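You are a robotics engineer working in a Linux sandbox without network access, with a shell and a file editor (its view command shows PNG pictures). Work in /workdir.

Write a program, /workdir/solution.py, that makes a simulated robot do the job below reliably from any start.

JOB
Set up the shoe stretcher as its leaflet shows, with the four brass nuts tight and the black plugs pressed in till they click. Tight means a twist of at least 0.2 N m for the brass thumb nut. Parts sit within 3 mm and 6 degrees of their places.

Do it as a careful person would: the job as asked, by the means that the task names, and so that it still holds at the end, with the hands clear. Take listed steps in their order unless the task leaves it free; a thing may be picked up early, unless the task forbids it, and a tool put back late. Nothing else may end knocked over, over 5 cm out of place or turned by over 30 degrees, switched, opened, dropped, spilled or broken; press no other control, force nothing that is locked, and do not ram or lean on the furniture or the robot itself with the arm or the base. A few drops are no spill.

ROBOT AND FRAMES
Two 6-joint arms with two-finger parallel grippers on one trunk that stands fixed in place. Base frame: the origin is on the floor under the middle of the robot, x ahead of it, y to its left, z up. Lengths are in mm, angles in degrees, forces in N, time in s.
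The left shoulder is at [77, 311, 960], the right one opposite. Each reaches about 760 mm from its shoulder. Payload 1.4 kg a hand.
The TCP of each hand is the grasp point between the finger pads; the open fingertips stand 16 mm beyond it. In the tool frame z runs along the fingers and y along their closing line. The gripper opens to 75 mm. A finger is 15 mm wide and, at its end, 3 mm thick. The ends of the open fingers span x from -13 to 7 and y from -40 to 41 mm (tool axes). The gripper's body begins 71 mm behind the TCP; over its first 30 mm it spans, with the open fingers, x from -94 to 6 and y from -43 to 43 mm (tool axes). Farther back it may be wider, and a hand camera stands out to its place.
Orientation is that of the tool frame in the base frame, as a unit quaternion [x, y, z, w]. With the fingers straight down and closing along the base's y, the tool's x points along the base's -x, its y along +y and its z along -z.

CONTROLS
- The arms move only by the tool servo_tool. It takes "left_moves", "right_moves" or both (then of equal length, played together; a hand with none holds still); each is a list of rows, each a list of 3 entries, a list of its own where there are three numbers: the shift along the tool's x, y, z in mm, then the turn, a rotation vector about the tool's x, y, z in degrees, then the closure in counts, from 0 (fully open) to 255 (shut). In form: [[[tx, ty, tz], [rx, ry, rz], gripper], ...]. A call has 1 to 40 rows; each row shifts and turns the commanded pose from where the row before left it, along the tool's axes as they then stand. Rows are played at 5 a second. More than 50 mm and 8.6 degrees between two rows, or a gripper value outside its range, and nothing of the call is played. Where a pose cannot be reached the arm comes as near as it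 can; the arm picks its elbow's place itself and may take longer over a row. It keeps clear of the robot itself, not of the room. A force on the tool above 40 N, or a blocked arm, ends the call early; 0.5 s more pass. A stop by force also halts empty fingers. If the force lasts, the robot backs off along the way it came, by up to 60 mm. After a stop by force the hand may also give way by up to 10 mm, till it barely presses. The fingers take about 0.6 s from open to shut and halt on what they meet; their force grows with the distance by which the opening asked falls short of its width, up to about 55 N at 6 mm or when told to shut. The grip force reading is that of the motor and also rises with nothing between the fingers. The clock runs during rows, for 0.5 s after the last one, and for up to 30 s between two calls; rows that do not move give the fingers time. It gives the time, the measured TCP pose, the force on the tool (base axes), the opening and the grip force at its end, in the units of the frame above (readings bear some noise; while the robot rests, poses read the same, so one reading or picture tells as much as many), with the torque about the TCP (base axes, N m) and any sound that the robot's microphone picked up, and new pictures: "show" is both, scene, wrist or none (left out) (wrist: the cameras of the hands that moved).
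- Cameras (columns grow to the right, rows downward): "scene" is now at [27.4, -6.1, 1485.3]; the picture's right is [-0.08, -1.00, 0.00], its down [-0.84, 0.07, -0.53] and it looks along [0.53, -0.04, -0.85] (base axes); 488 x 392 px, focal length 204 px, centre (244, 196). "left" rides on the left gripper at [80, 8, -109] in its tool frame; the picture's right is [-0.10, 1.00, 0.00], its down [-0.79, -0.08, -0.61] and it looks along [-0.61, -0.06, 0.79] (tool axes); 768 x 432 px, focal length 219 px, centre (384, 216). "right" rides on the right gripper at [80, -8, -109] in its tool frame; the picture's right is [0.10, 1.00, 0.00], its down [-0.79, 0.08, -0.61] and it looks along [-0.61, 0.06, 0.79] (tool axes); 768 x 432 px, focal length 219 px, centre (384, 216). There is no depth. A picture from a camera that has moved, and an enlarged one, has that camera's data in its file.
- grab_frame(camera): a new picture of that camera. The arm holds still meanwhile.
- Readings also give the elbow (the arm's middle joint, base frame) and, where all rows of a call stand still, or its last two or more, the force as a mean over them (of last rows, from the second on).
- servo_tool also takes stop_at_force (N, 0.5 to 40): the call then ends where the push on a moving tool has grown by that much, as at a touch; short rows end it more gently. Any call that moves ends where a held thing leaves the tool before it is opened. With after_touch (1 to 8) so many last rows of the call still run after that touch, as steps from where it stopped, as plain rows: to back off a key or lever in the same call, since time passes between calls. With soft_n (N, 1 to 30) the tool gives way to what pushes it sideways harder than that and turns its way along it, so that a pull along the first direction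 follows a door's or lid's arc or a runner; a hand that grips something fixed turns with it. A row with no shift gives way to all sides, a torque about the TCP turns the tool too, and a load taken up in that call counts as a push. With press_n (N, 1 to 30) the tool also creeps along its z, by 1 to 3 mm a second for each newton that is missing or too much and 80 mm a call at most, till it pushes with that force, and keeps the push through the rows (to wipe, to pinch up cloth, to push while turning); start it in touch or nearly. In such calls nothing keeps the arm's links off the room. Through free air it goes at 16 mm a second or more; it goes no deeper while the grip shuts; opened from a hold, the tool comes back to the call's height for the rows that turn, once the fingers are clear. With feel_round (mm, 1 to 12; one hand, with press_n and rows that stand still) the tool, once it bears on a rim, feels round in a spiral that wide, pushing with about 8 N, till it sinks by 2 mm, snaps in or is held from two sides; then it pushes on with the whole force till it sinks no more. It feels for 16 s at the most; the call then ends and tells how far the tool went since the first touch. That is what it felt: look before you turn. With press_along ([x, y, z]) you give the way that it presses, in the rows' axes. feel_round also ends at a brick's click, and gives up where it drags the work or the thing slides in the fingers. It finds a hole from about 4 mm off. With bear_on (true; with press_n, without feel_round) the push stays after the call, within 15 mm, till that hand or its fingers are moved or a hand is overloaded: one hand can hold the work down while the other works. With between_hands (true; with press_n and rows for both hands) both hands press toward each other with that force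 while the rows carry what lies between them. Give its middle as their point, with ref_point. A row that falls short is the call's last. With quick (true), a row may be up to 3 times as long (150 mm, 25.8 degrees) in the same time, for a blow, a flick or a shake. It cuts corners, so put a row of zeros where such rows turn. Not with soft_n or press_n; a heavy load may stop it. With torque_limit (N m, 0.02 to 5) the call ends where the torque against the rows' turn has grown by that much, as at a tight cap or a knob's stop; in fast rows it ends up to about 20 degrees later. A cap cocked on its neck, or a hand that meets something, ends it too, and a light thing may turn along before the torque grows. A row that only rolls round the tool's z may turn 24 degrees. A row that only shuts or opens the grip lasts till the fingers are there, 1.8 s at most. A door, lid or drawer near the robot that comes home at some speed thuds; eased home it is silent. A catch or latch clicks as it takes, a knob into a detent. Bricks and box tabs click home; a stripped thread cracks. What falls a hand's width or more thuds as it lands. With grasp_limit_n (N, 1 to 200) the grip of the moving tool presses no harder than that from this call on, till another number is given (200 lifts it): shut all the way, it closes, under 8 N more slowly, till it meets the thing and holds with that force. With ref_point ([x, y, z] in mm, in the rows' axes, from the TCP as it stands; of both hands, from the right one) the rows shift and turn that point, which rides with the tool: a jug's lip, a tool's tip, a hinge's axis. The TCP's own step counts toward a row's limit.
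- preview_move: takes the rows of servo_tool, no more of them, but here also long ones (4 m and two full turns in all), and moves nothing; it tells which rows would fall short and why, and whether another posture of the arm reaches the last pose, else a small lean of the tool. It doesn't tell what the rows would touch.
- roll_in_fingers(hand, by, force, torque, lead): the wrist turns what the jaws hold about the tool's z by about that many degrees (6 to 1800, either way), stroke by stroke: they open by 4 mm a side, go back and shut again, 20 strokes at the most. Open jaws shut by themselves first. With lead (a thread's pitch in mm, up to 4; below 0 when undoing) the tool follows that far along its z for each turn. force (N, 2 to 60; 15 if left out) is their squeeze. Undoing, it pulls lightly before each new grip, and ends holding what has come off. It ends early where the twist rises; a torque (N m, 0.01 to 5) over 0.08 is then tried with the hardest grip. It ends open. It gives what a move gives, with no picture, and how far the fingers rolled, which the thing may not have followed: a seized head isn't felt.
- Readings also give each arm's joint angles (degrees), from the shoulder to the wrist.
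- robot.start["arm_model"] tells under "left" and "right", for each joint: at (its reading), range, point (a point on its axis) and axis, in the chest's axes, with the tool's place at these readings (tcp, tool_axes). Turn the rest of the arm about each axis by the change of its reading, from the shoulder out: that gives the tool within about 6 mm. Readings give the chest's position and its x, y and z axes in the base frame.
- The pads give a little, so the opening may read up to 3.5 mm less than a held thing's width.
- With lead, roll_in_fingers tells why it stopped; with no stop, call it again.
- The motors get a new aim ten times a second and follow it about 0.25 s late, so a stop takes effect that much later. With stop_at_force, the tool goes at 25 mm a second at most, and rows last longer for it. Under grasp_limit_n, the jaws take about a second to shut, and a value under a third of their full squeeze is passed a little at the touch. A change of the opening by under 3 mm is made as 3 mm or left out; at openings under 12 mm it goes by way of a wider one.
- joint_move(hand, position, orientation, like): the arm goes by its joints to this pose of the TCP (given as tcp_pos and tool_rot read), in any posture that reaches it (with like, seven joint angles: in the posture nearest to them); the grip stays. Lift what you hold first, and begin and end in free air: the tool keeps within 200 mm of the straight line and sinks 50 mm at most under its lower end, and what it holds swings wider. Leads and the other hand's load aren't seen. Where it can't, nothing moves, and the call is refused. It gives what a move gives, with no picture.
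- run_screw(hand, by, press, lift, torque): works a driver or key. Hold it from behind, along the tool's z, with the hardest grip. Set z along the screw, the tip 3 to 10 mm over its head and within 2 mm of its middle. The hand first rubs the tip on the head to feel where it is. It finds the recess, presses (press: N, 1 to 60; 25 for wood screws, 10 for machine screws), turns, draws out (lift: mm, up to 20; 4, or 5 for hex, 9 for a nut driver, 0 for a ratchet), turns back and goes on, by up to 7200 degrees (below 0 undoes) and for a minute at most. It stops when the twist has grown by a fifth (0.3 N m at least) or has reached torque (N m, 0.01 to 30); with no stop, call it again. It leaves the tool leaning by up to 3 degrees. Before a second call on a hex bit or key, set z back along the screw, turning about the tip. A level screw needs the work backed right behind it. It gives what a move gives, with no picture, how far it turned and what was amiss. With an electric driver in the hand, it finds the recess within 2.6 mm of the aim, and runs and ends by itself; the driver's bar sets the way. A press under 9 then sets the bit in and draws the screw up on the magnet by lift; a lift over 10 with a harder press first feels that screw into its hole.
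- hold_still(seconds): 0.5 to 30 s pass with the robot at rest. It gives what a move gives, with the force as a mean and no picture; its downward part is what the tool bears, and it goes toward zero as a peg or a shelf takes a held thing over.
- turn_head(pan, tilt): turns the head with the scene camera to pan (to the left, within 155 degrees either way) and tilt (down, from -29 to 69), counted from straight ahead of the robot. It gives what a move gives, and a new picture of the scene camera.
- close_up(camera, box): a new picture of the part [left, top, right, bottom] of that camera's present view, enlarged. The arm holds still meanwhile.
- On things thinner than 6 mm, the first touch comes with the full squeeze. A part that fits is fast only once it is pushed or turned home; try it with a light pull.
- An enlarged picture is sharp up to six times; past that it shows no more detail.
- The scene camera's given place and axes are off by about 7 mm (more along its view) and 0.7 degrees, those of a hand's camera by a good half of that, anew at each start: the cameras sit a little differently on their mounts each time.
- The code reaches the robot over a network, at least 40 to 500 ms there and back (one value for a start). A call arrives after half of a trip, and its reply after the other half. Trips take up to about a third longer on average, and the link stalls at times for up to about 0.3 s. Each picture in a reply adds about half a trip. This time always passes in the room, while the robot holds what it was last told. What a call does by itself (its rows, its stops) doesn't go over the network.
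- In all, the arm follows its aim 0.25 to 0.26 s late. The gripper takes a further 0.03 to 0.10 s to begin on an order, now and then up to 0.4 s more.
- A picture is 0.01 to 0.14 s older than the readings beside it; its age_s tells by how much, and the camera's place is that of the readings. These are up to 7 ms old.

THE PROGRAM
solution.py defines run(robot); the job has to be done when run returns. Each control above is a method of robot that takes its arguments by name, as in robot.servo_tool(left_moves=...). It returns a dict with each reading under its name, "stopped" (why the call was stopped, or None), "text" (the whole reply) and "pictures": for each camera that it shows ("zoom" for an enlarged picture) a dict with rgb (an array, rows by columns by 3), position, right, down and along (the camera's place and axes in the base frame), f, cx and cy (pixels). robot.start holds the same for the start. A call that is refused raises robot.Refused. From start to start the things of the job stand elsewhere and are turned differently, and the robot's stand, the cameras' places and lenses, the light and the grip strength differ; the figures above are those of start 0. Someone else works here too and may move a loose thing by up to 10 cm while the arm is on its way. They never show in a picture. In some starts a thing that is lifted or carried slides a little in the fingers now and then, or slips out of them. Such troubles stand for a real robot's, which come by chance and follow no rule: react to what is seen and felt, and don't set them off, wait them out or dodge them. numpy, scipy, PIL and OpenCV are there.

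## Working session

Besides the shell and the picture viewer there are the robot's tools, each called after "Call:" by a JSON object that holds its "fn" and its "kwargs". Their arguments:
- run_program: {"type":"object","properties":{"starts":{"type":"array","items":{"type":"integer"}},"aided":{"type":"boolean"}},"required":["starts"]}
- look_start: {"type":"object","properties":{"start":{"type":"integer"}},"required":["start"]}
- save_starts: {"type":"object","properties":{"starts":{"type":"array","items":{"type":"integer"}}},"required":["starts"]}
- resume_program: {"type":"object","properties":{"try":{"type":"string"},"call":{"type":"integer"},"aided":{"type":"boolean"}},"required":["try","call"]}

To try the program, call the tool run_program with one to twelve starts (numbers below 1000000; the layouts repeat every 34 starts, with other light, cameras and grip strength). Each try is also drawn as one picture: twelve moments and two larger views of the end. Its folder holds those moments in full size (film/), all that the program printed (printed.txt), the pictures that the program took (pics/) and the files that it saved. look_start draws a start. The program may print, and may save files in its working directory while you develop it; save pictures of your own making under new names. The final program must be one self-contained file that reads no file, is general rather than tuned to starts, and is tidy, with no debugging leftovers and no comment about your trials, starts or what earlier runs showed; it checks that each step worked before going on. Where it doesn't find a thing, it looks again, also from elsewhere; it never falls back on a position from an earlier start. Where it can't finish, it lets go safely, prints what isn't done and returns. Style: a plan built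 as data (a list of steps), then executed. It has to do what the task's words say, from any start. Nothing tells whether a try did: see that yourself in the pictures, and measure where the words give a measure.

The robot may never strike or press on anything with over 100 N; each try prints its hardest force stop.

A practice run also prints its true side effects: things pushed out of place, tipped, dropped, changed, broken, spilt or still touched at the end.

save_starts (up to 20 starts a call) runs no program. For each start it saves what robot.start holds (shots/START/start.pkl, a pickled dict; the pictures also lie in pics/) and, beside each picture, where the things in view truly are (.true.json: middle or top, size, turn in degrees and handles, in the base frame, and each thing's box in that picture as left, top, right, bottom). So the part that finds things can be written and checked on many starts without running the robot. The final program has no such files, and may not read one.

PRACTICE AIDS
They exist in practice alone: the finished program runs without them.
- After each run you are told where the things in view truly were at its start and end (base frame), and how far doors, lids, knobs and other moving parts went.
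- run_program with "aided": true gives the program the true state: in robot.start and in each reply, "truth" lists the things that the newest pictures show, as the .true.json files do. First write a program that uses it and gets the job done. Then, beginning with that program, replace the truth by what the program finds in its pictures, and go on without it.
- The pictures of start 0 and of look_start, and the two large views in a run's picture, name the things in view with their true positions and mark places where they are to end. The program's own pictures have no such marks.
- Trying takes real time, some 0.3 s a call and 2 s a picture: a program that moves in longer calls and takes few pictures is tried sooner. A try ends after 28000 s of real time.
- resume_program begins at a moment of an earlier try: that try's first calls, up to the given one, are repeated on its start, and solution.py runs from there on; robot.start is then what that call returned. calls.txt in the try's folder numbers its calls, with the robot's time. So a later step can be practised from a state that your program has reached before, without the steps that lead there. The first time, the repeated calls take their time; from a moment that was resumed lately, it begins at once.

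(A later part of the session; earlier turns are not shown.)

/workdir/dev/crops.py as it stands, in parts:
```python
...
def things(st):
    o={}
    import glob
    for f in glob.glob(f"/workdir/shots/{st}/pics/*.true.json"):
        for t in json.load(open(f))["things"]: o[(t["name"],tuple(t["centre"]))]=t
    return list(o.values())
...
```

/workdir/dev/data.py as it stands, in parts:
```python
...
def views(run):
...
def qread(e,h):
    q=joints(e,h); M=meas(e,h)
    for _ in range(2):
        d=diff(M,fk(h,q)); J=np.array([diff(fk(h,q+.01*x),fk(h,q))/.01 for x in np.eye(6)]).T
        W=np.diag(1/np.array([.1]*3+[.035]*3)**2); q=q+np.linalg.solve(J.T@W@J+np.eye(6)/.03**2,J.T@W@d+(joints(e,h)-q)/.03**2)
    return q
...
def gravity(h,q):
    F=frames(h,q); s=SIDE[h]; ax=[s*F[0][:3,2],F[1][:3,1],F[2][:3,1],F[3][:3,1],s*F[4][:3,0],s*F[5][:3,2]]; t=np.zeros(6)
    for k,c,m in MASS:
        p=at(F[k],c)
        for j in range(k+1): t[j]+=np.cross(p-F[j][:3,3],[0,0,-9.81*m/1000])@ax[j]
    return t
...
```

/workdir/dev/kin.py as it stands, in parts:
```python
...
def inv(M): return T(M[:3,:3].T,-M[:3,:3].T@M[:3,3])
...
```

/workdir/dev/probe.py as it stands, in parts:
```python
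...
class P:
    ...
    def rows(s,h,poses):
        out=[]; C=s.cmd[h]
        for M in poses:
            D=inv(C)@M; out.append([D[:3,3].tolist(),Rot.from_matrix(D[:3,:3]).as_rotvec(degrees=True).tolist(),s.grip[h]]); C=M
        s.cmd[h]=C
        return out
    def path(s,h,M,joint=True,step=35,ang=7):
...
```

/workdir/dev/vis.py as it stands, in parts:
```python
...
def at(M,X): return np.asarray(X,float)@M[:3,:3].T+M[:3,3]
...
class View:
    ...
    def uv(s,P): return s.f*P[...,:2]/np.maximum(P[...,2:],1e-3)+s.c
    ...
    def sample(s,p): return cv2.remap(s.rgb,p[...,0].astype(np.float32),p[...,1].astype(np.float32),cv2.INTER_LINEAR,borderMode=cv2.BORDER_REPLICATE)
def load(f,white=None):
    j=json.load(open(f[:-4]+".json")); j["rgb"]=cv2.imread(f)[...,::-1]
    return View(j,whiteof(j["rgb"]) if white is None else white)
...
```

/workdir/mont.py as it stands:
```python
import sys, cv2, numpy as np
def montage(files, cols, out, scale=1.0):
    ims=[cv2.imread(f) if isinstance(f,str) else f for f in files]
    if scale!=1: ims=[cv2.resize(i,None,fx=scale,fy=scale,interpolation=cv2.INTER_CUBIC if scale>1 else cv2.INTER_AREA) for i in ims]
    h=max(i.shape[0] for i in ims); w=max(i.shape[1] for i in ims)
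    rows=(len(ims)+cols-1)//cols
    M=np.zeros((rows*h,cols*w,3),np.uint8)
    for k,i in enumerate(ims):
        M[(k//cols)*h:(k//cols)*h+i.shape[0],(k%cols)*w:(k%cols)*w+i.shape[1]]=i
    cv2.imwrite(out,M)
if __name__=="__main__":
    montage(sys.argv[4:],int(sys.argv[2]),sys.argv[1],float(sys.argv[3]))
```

Call:
{"fn": "run_program", "kwargs": {"starts": [7]}}

```text
start 7: the program ran to its end; ended at 74 s after 29 calls; force stops 0; side effects: none; picture: runs/016_start7/film.png
truly, at the start (base frame, mm): left outer toe half middle [448.0, 246.0, 753.0], turned -103.0 degrees; left inner toe half middle [442.0, 140.0, 753.0], turned -94.0 degrees; spreader wedge middle [373.0, 400.0, 753.0], turned -6.0 degrees; instep block middle [484.0, 376.0, 750.0], turned -162.0 degrees; heel riser middle [286.0, 141.0, 746.0], turned -97.0 degrees; heel block middle [194.0, 226.0, 757.0], turned 2.0 degrees; right outer toe half middle [446.0, -263.0, 753.0], turned -99.0 degrees; right inner toe half middle [444.0, -177.0, 753.0], turned -82.0 degrees; spreader wedge middle [606.0, -311.0, 753.0], turned -27.0 degrees; instep block middle [512.0, -376.0, 750.0], turned -83.0 degrees; heel riser middle [295.0, -188.0, 746.0], turned -91.0 degrees; heel block middle [311.0, -308.0, 757.0], turned -84.0 degrees; pressure plug middle [608.0, 346.0, 749.0], turned 42.0 degrees; pressure plug middle [245.0, 397.0, 749.0], turned -87.0 degrees; brass thumb nut middle [196.0, -115.0, 747.0], turned 177.0 degrees; brass thumb nut middle [189.0, 151.0, 747.0], turned 21.0 degrees
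truly, at the end (base frame, mm): left outer toe half middle [448.0, 246.0, 753.0], turned -103.0 degrees; left inner toe half middle [442.0, 140.0, 753.0], turned -94.0 degrees; spreader wedge middle [373.0, 400.0, 753.0], turned -6.0 degrees; instep block middle [484.0, 376.0, 750.0], turned -162.0 degrees; heel riser middle [286.0, 141.0, 746.0], turned -97.0 degrees; heel block middle [194.0, 226.0, 757.0], turned 2.0 degrees; right outer toe half middle [446.0, -263.0, 753.0], turned -99.0 degrees; right inner toe half middle [444.0, -177.0, 753.0], turned -82.0 degrees; spreader wedge middle [606.0, -311.0, 753.0], turned -27.0 degrees; instep block middle [512.0, -376.0, 750.0], turned -83.0 degrees; heel riser middle [295.0, -188.0, 746.0], turned -91.0 degrees; heel block middle [311.0, -308.0, 757.0], turned -84.0 degrees; pressure plug middle [245.0, 397.0, 749.0], turned -87.0 degrees; brass thumb nut middle [196.0, -115.0, 747.0], turned 177.0 degrees; brass thumb nut middle [189.0, 151.0, 747.0], turned 21.0 degrees; pressure plug middle [314.0, -431.0, 749.0], turned -157.0 degrees
3 v t 14.5 p [297.1, -314.2, 1391.3] err [ 4.62 -3.68  2.78  1.42  0.65 -0.09] dq [ 0.52  0.79 -1.13  1.86  0.88 -0.1 ] F [2.2, -0.7, 3.9] gap 75.0 
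6 v t 25.2 p [292.3, -80.8, 1442.3] err [ 0.81  0.73 -7.59 -1.23 -0.74 -0.5 ] dq [-0.29 -0.41  1.48 -0.75 -0.98 -1.16] F [-2.0, -2.5, -4.1] gap 75.0 
9 v t 32.5 p [281.0, -47.3, 1444.4] err [-1.62 -4.14  5.27 -0.17 -0.18  0.72] dq [-0.96 -0.59 -0.88  1.35 -1.26  1.14] F [0.6, -2.1, 3.5] gap 75.0 
12 v t 42.7 p [298.3, -74.7, 1444.4] err [-2.12  1.58  1.51 -0.   -1.41 -0.33] dq [ 0.45 -0.19 -0.22 -0.14  0.76 -0.9 ] F [0.4, 1.3, 0.0] gap 75.0 
15 v t 47.6 p [306.8, -67.5, 1436.1] err [ 4.25 -1.98  1.52  0.22 -0.13 -1.58] dq [-0.49 -0.36  0.52 -1.01  1.08  0.72] F [-3.4, -1.6, -7.8] gap 30.4 
none 2 -1
18 v t 60.0 p [285.5, -62.7, 1430.9] err [ 5.08  2.66 -1.66  0.09  0.9   0.46] dq [-0.3   0.92 -0.23 -0.65 -0.75  0.88] F [1.8, -1.5, 2.7] gap 30.4
```

```bash
cd /workdir && python3 - <<'EOF'
import glob,cv2,numpy as np
from mont import montage
fs=sorted(glob.glob("runs/016_start7/pics/*zoom.png"))
g=lambda i:np.uint8(255*(i/255.)**.6)
montage([g(cv2.imread(f)) for f in fs[:12]],4,"v/a.png",1)
EOF
```

```text
(no output)
```

View /workdir/v/a.png

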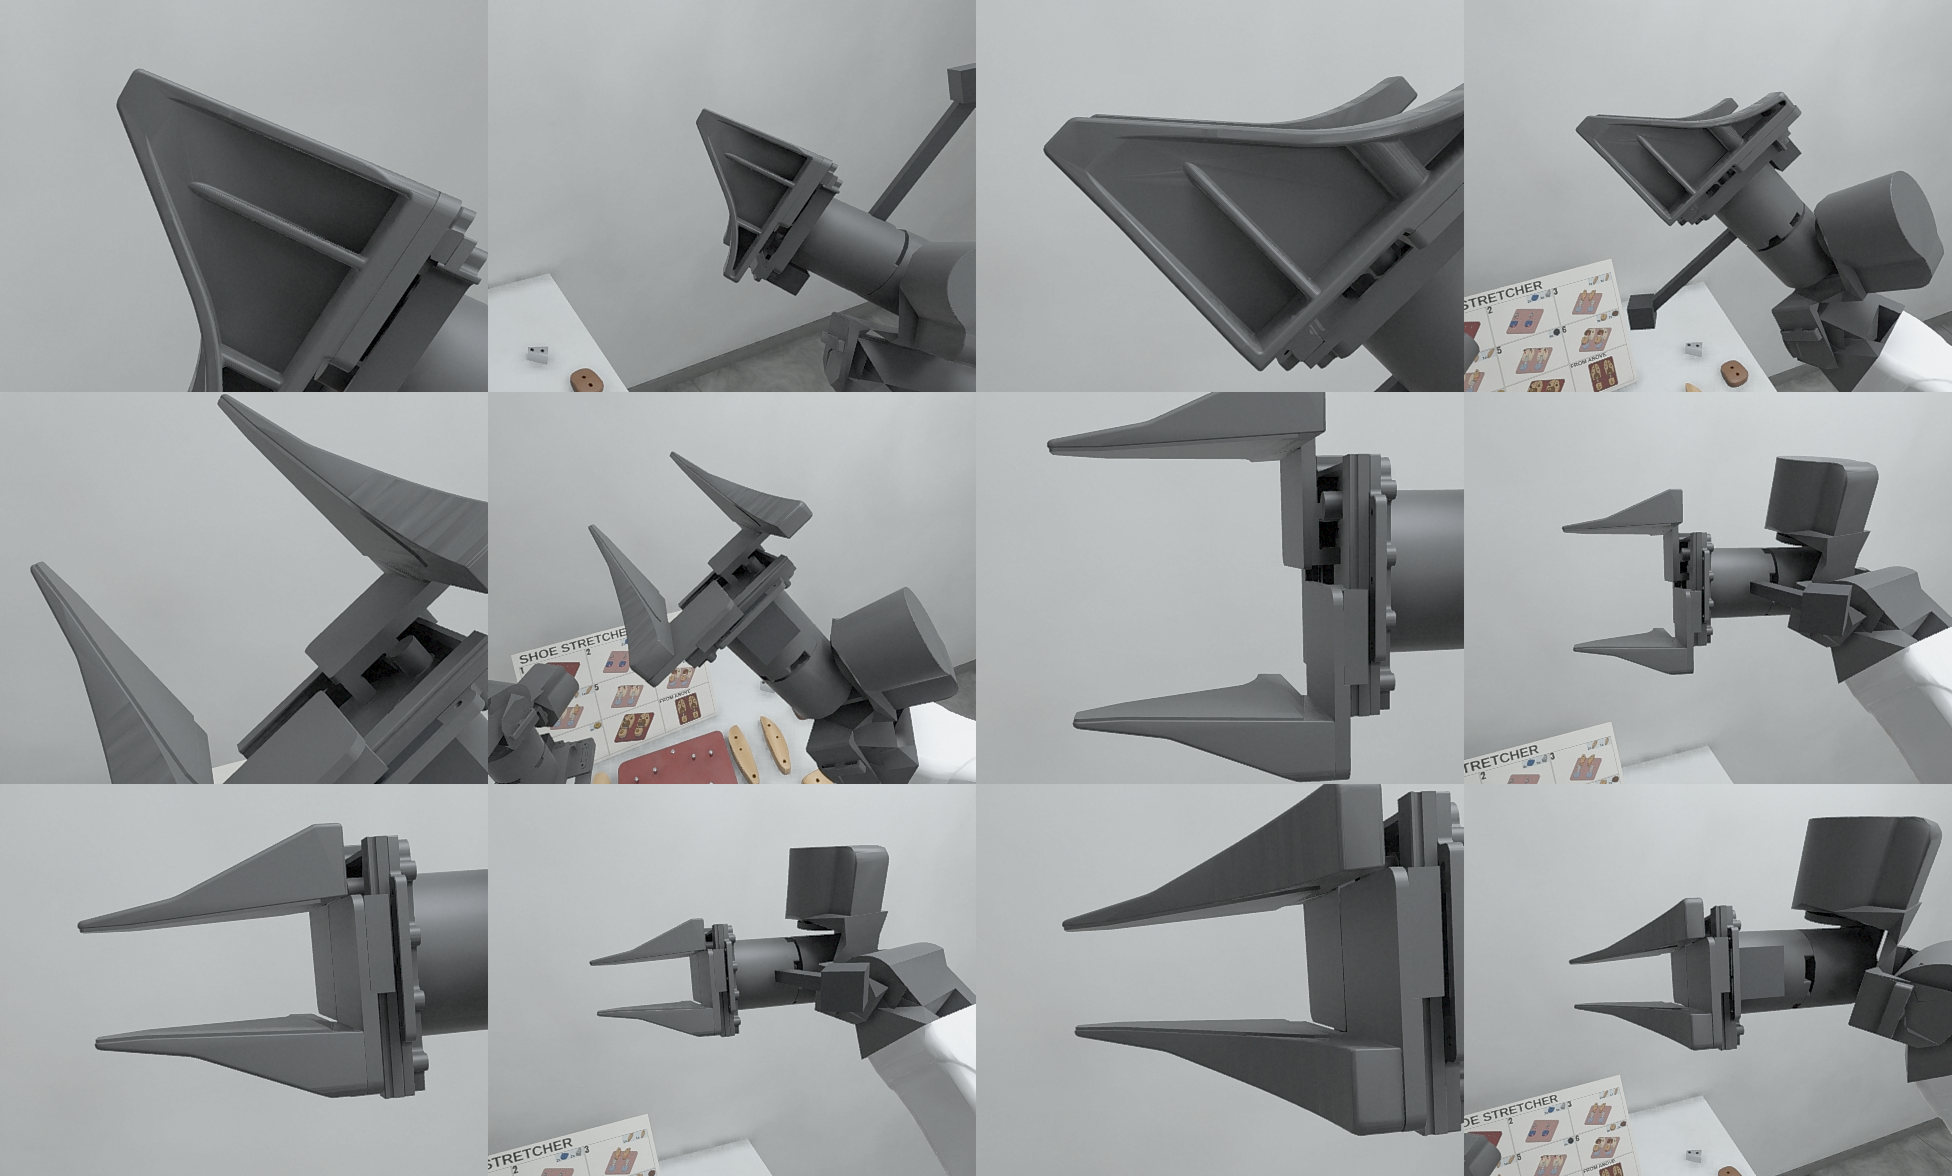

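```bash
cd /workdir/dev && cat > handrect.py <<'EOF'
from data import *
import sys; sys.path.insert(0,"/workdir"); from mont import montage
C=pickle.load(open("cal_008_start7.pkl","rb"))["right"]; c=C["c"]; log,vs=views("016_start7"); Z=[(f,e) for k,f,e in vs if k=="zoom"]
def rect(i,axis,val,lim,k,grid=10):
    f,e=Z[i]; v=load(f,np.ones(3)); q=qread(e["state"],"right"); M=inv(v.given)@fk("right",q+c[:6]+c[6:12]*gravity("right",q))
    z,a=np.meshgrid(np.arange(lim[0],lim[1],1/k),np.arange(lim[3],lim[2],-1/k)); X=np.stack([a,0*a+val,z] if axis==1 else [0*a+val,a,z],-1)
    im=np.ascontiguousarray(np.uint8(255*(np.clip(v.sample(v.uv(at(M,X))),0,255)/255)**.6)[...,::-1])
    for t in range(-300,300,grid):
        u=int((t-lim[0])*k); w=int((lim[3]-t)*k); col=(0,0,255) if t==0 else (0,190,0)
        o=im.copy(); cv2.line(o,(u,0),(u,2000),col); cv2.line(o,(0,w),(2000,w),col); im=cv2.addWeighted(im,.6,o,.4,0); cv2.putText(im,str(t),(u+1,10),0,.35,(0,0,0)); cv2.putText(im,str(t),(0,w-1),0,.35,(0,0,0))
    print(i,inv(M)[:3,3].round()); return im
montage([rect(0,1,-40,(-90,35,-70,25),6.5),rect(2,1,40,(-90,35,-70,25),6.5),rect(8,0,3,(-90,35,-47,48),6.5),rect(10,0,-5,(-90,35,-47,48),6.5),rect(3,1,0,(-270,40,-125,112),2.6,20),rect(7,0,0,(-270,40,-120,117),2.6,20)],2,"/workdir/v/a.png")
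EOF
python3 handrect.py
```

```text
0 [  -5. -404.   -4.]
2 [-21. 271.   3.]
8 [286.   6.  -9.]
10 [-266.   -1.   -6.]
3 [-21. 271.   3.]
7 [276.  15.  -5.]
```

View /workdir/v/a.png

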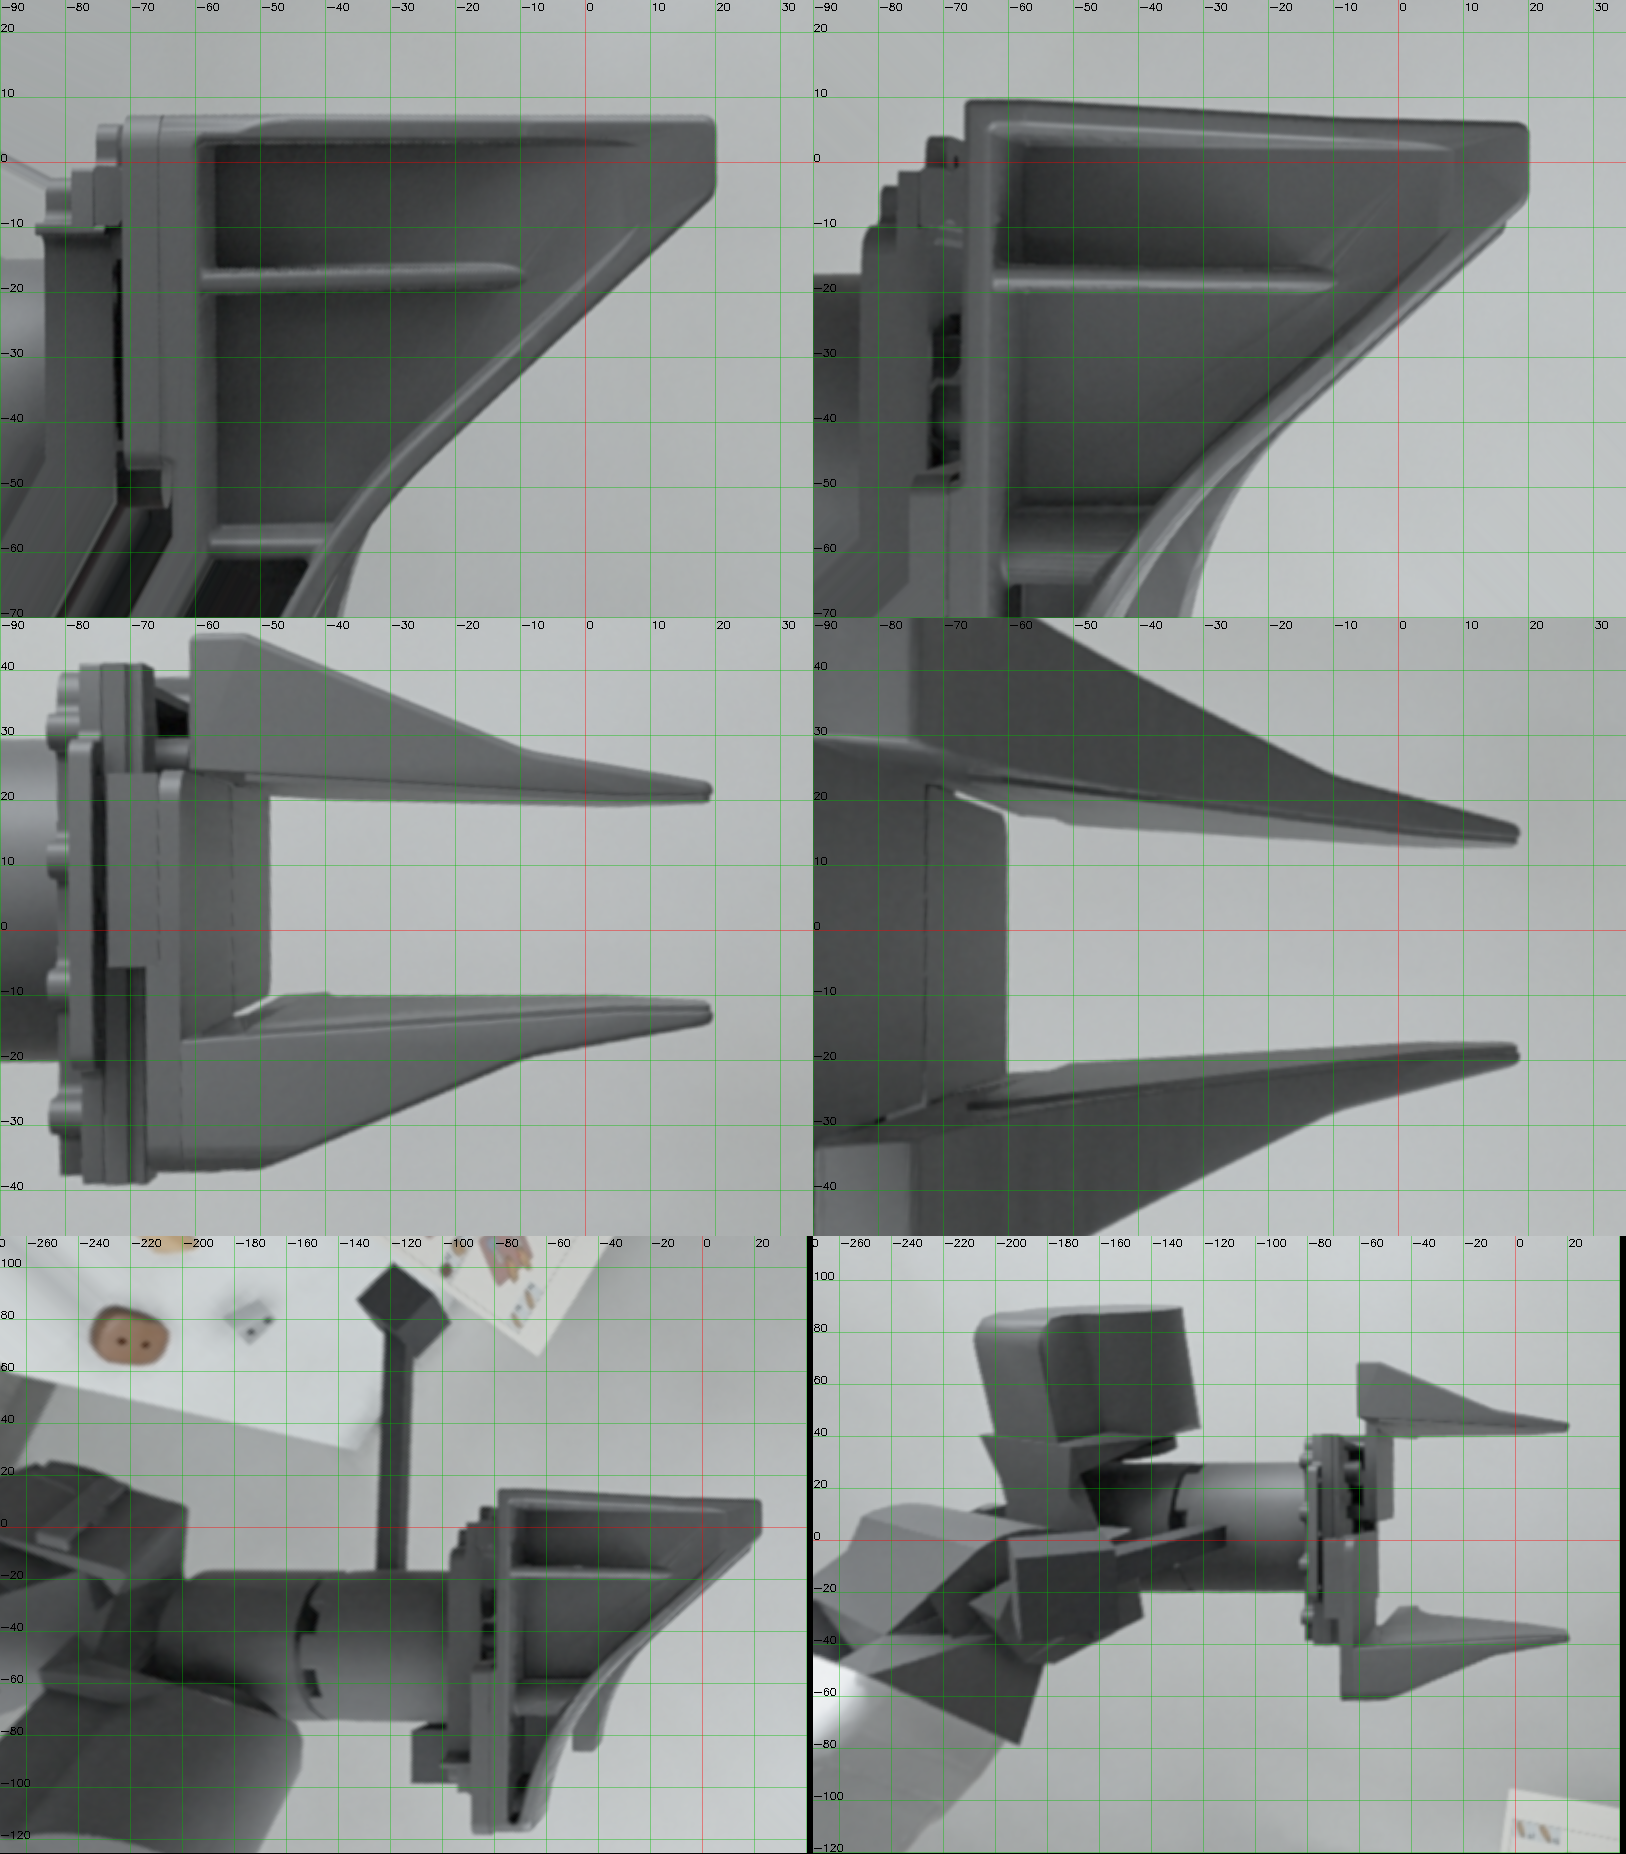

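```bash
cd /workdir
cd dev && cat > reach.py <<'EOF'
from crops import *
import pickle
np.set_printoptions(precision=0,suppress=True,linewidth=200)
for st in range(20):
    S=pickle.load(open(f"/workdir/shots/{st}/start.pkl","rb")); row=[]
    for t in things(st):
        c=t["centre"]; h="left" if c[1]>0 else "right"; d=np.array(c[:2])-[60,-300*SIDE[h]]; az=np.degrees(np.arctan2(d[1],d[0]))
        n=t["name"].replace("heel ","").replace("spreader ","").replace(" toe half","").replace("brass thumb ","").replace("pressure ","").replace("instep block","inst").replace("left ","").replace("right ","")
        if np.hypot(*d)>520: row.append(f"{n}{'L' if c[1]>0 else 'R'} {np.hypot(*d):.0f}/{(t['yaw']+90-az+180)%360-180:.0f}")
    sides={k:sum(np.sign(t["centre"][1]) for t in things(st) if k in t["name"]) for k in ("riser","wedge","heel block","instep")}
    print(st,"; ".join(row),{k:int(v) for k,v in sides.items() if v})
EOF
python3 reach.py
```

```text
0 outerL 557/4; innerL 583/12; wedgeL 644/-111; instL 530/67; outerR 630/0; innerR 574/-18 {}
1 outerL 538/-4; innerL 544/19; innerR 568/-28; wedgeR 706/166; instR 673/113; plugL 630/167 {'riser': -2}
2 innerL 541/8; instR 529/-169; plugL 616/118 {}
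3 plugL 546/172 {}
4 wedgeL 614/22; innerR 550/-17; wedgeR 530/97; instR 680/-111; plugL 552/-71; plugL 586/75 {}
5 instL 594/-84; wedgeR 646/25; instR 630/137 {}
6 wedgeL 644/139; instL 538/-137 {}
7 wedgeR 546/64; plugL 550/127 {}
8 outerL 523/22; innerL 598/11; instL 580/-106; outerR 540/16; innerR 540/-4; instR 701/157 {}
9 outerL 538/14; innerL 559/35; instL 561/-118; innerR 567/-21; wedgeR 587/108; instR 669/57 {}
10 wedgeL 634/101; instL 680/-17; innerR 531/-19; instR 537/-172 {}
11 innerL 546/26; instL 548/96; instR 520/1 {}
12 outerL 550/22; innerL 531/14; wedgeL 708/-29; instL 623/-14; outerR 545/-10; innerR 570/-27; instR 696/-108 {}
13 outerL 534/1; innerL 535/14; wedgeL 528/-76; instL 681/26; outerR 525/-19; innerR 569/-13; instR 587/80; nutL 537/43 {}
14 instL 531/1; instR 521/90 {}
15 instL 627/43; outerR 530/1; instR 690/103 {}
16 instL 550/37; instR 587/-103 {}
17 instL 529/-165; blockL 624/111 {}
18 wedgeL 609/-50; instR 599/15 {}
19 instL 607/3; instR 588/-89 {}
```

```bash
cd /workdir && python3 - <<'EOF'
import sys; sys.path.insert(0,"dev")
from vis import *
from mont import montage
ims=[]
for st in range(20):
    v=load(f"shots/{st}/pics/000_scene.png"); gx,gy=np.meshgrid(np.arange(950,100,-2.6),np.arange(800,-600,-2.9),indexing="ij"); X=np.stack([gx,gy,gx*0+748],-1)
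    im=np.ascontiguousarray(np.clip(v.sample(v.uv(at(inv(v.given),X))),0,255).astype(np.uint8)[...,::-1]); cv2.putText(im,str(st),(3,15),0,.6,(0,0,255),2); ims.append(im)
montage(ims,4,"v/a.png")
EOF
```

```text
(no output)
```

View /workdir/v/a.png

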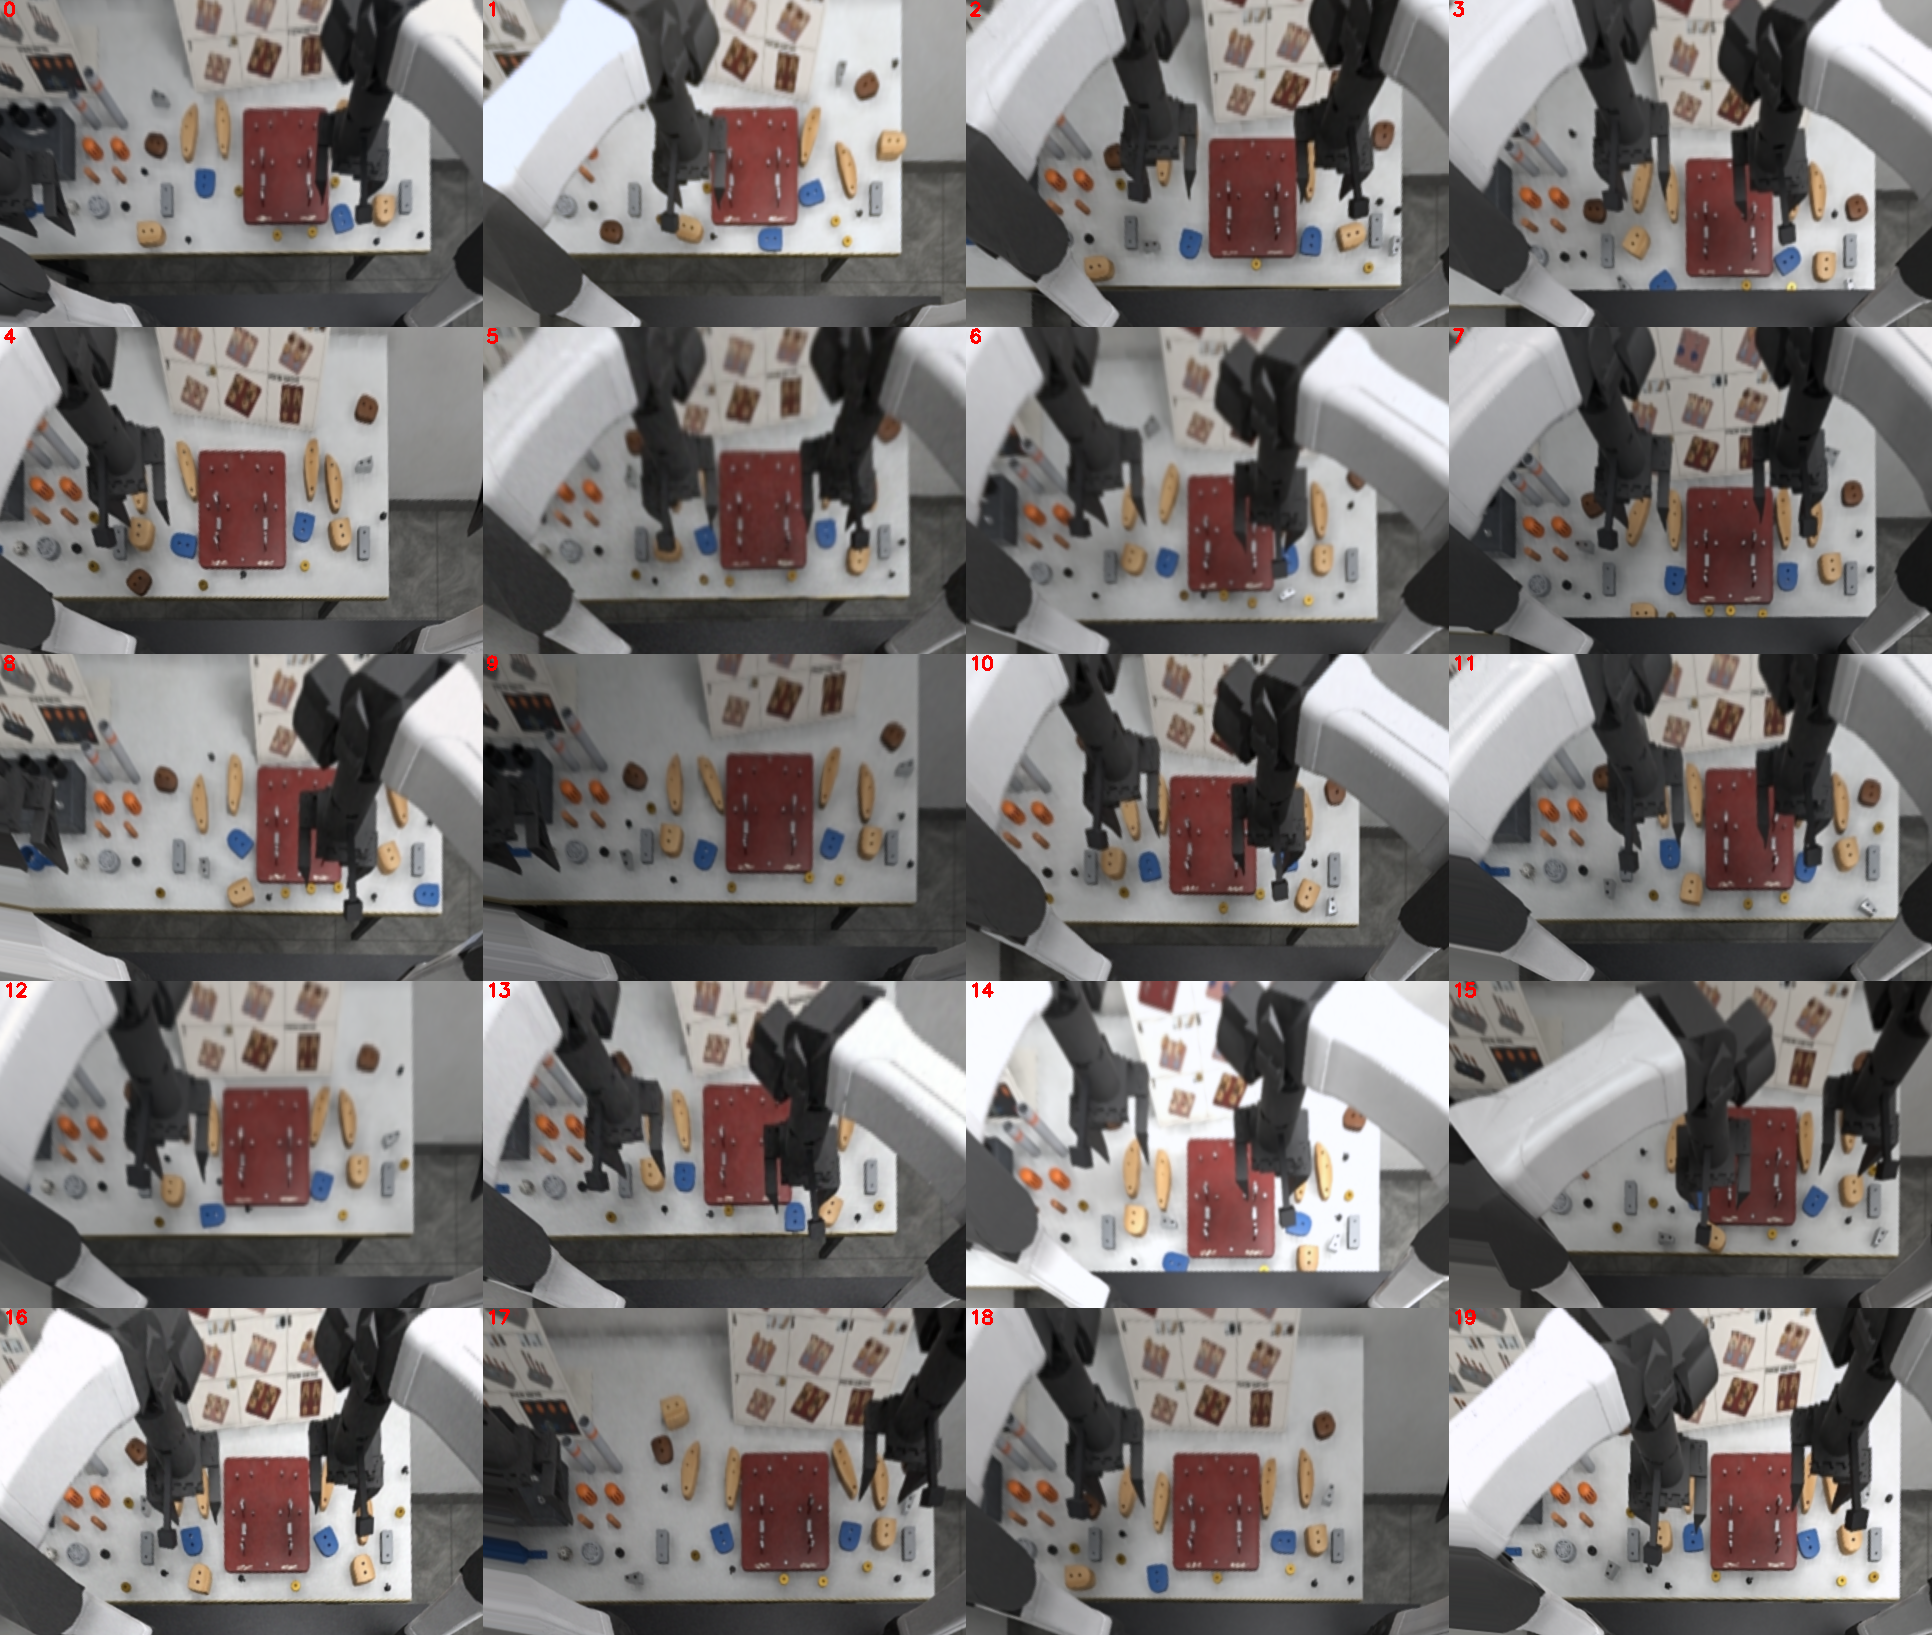

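```bash
cd /workdir && python3 - <<'EOF'
import glob,cv2,numpy as np
from mont import montage
g=lambda i:np.uint8(255*(i/255.)**.6)
fs=sorted(glob.glob("runs/015_start7/pics/*zoom.png"))
montage([g(cv2.imread(f"runs/007_start0/pics/{k}_zoom.png")) for k in ("010","012","016","018","006")]+[g(cv2.imread(fs[61]))],3,"v/a.png",.8)
EOF
```

```text
(no output)
```

View /workdir/v/a.png

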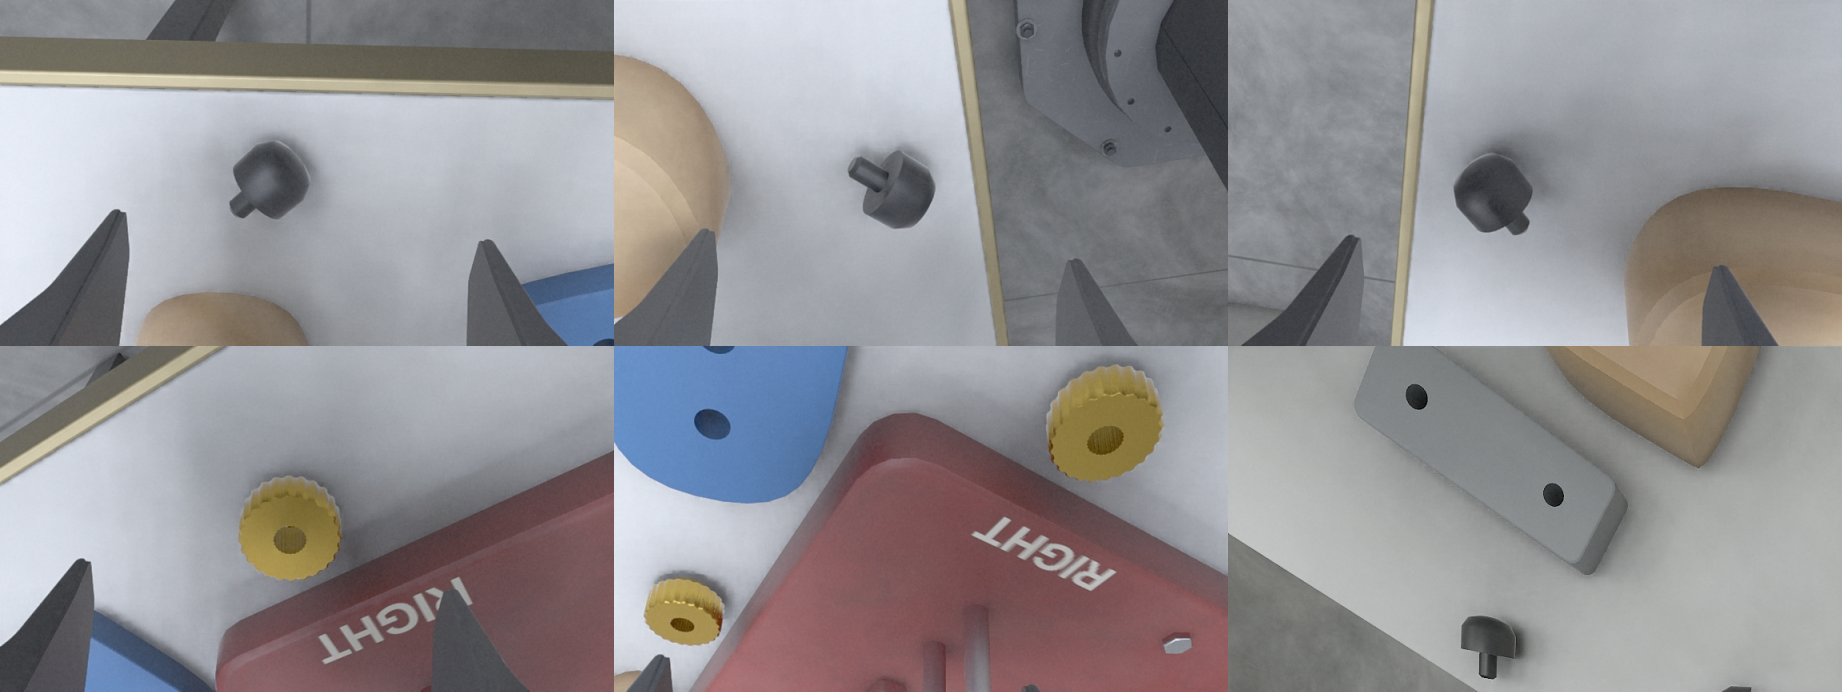

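```bash
cd /workdir/dev && cat > lagfit.py <<'EOF'
from data import *
np.set_printoptions(precision=2,suppress=True,linewidth=200)
for run,h in (("008_start3","right"),("008_start3","left"),("008_start7","right"),("008_start7","left"),("015_start7","right")):
    log=pickle.load(open(f"/workdir/runs/{run}/log.pkl","rb")); D=[]; prev=None
    for e in log:
        if e["call"]!="servo_tool" or h+"_moves" not in e["kw"]: continue
        q=qread(e,h); rows=e["kw"][h+"_moves"]
        if prev is not None and len(rows)>4 and np.abs(rows[-1][0]).max()<1e-6 and ik(h,e["cmd"][h]) is not None: D.append((q-prev,ik(h,e["cmd"][h])-q,gravity(h,q)))
        prev=q
    dq,lag,g=map(np.array,zip(*D)); print(run,h,len(D))
    for j in range(6):
        m=(np.abs(dq[:,j])>3)&(np.abs(lag).max(1)<4.5); s=np.sign(dq[m,j]); A=np.c_[s*0+1,g[m,j],s,s*np.abs(g[m,j])]
        x=np.linalg.solve(A.T@A+np.diag([.01,1,.01,1]),A.T@lag[m,j]); r=lag[m,j]-A@x
        print("  J",j+1,m.sum(),x,"res",r.std().round(2),"g",g[m,j].min().round(1),g[m,j].max().round(1))
print([ (e["call"],list(e.keys())) for e in log if e["call"]=="close_up"][0])
print([e["text"] for e in log if e["call"]=="servo_tool"][5])
EOF
python3 lagfit.py
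```

```text
008_start3 right 51
  J 1 47 [0.06 0.   0.2  0.  ] res 0.2 g 0.0 0.0
  J 2 44 [ 0.11 -0.05  0.75  0.1 ] res 0.16 g 3.3 12.5
  J 3 47 [-0.54  0.09  0.9   0.02] res 0.29 g 4.7 5.9
  J 4 46 [-0.07 -0.03  0.95  0.26] res 0.23 g -0.2 0.9
  J 5 45 [ 0.   -0.13  1.    0.11] res 0.16 g -0.3 0.4
  J 6 48 [-0.05 -0.    0.8  -0.  ] res 0.14 g -0.0 0.0
008_start3 left 50
  J 1 48 [0.01 0.   0.32 0.  ] res 0.18 g 0.0 0.0
  J 2 44 [ 0.44 -0.08  0.57  0.12] res 0.2 g 3.5 12.7
  J 3 47 [-0.31  0.05  1.36 -0.07] res 0.3 g 4.5 5.7
  J 4 48 [-0.27 -0.12  1.06 -0.07] res 0.27 g -0.4 0.9
  J 5 36 [ 0.03 -0.15  0.95  0.1 ] res 0.13 g -0.2 0.4
  J 6 50 [ 0.03  0.    0.7  -0.  ] res 0.14 g -0.0 0.0
008_start7 right 51
  J 1 46 [-0.1  0.   0.3  0. ] res 0.25 g 0.0 0.0
  J 2 41 [-0.21  0.    0.46  0.12] res 0.39 g 4.6 12.0
  J 3 47 [-2.28  0.41 -0.47  0.31] res 0.67 g 4.6 5.6
  J 4 46 [-0.12  0.05  1.34  0.09] res 0.44 g -0.3 1.1
  J 5 45 [-0.07 -0.23  1.01  0.14] res 0.12 g -0.3 0.4
  J 6 50 [-0.06  0.    0.88  0.  ] res 0.23 g -0.0 0.0
008_start7 left 50
  J 1 44 [0.03 0.   0.33 0.  ] res 0.32 g 0.0 0.0
  J 2 41 [ 0.96 -0.15  1.37  0.04] res 0.35 g 3.7 12.1
  J 3 46 [-0.19  0.09  1.43 -0.09] res 0.59 g 4.5 5.7
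  J 4 39 [-0.26 -0.06  1.08 -0.02] res 0.47 g -0.2 1.0
  J 5 39 [ 0.05 -0.07  0.95  0.09] res 0.13 g -0.2 0.4
  J 6 45 [ 0.04 -0.    0.76  0.  ] res 0.33 g -0.0 0.0
015_start7 right 67
  J 1 6 [0.03 0.   0.32 0.  ] res 0.08 g 0.0 0.0
  J 2 24 [-0.19 -0.03  0.75  0.09] res 0.31 g 3.7 13.0
  J 3 44 [ 0.79 -0.23  1.14 -0.09] res 0.86 g 4.1 5.5
  J 4 43 [ 0.09 -0.16  1.1   0.29] res 0.5 g -0.6 1.3
  J 5 6 [-0.13 -0.01  0.94  0.01] res 0.05 g -0.0 0.4
  J 6 6 [ 0.08 -0.    0.76  0.  ] res 0.1 g -0.0 0.0
('close_up', ['stopped', 'text', '1.87 times; it has an f, cx and cy of its own', 'pics', 'call', 'kw', 'cmd', 'n', 'part', 'state'])
clock: 15.3
left_tcp_pos: [297.7, 152.5, 987.9]
left_tool_rot: [0.005, 1.0, -0.007, 0.005]
left_force: [0.0, 0.1, -0.2]
left_ft_torque: [0.03, 0.03, -0.01]
left_finger_gap: 75.0
left_finger_force: 0.1
left_joint angles: [27.5, 9.3, 0.0, 92.6, 77.2, 89.5, 26.9]
left_elbow: [116.1, 270.9, 1220.9]
right_tcp_pos: [381.3, -342.7, 895.8]
right_tool_rot: [-0.461, 0.78, 0.227, 0.357]
right_force: [4.6, -4.2, -0.3]
right_ft_torque: [-0.06, 0.09, 0.0]
right_finger_gap: 75.0
right_finger_force: 0.2
right_joint angles: [-25.5, 12.5, 0.0, 116.6, 49.1, 39.8, -85.8]
right_elbow: [129.0, -333.0, 1218.2]
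right joints allow a turn about the tool's z of: [210.0, -30.0]
chest position: [0.1, -0.1, 960.2]
chest axes: [[1.0, 0.0, 0.0], [0.0, 1.0, 0.0], [0.0, 0.0, 1.0]]
head pan, tilt: [-2.8, 64.2]
```

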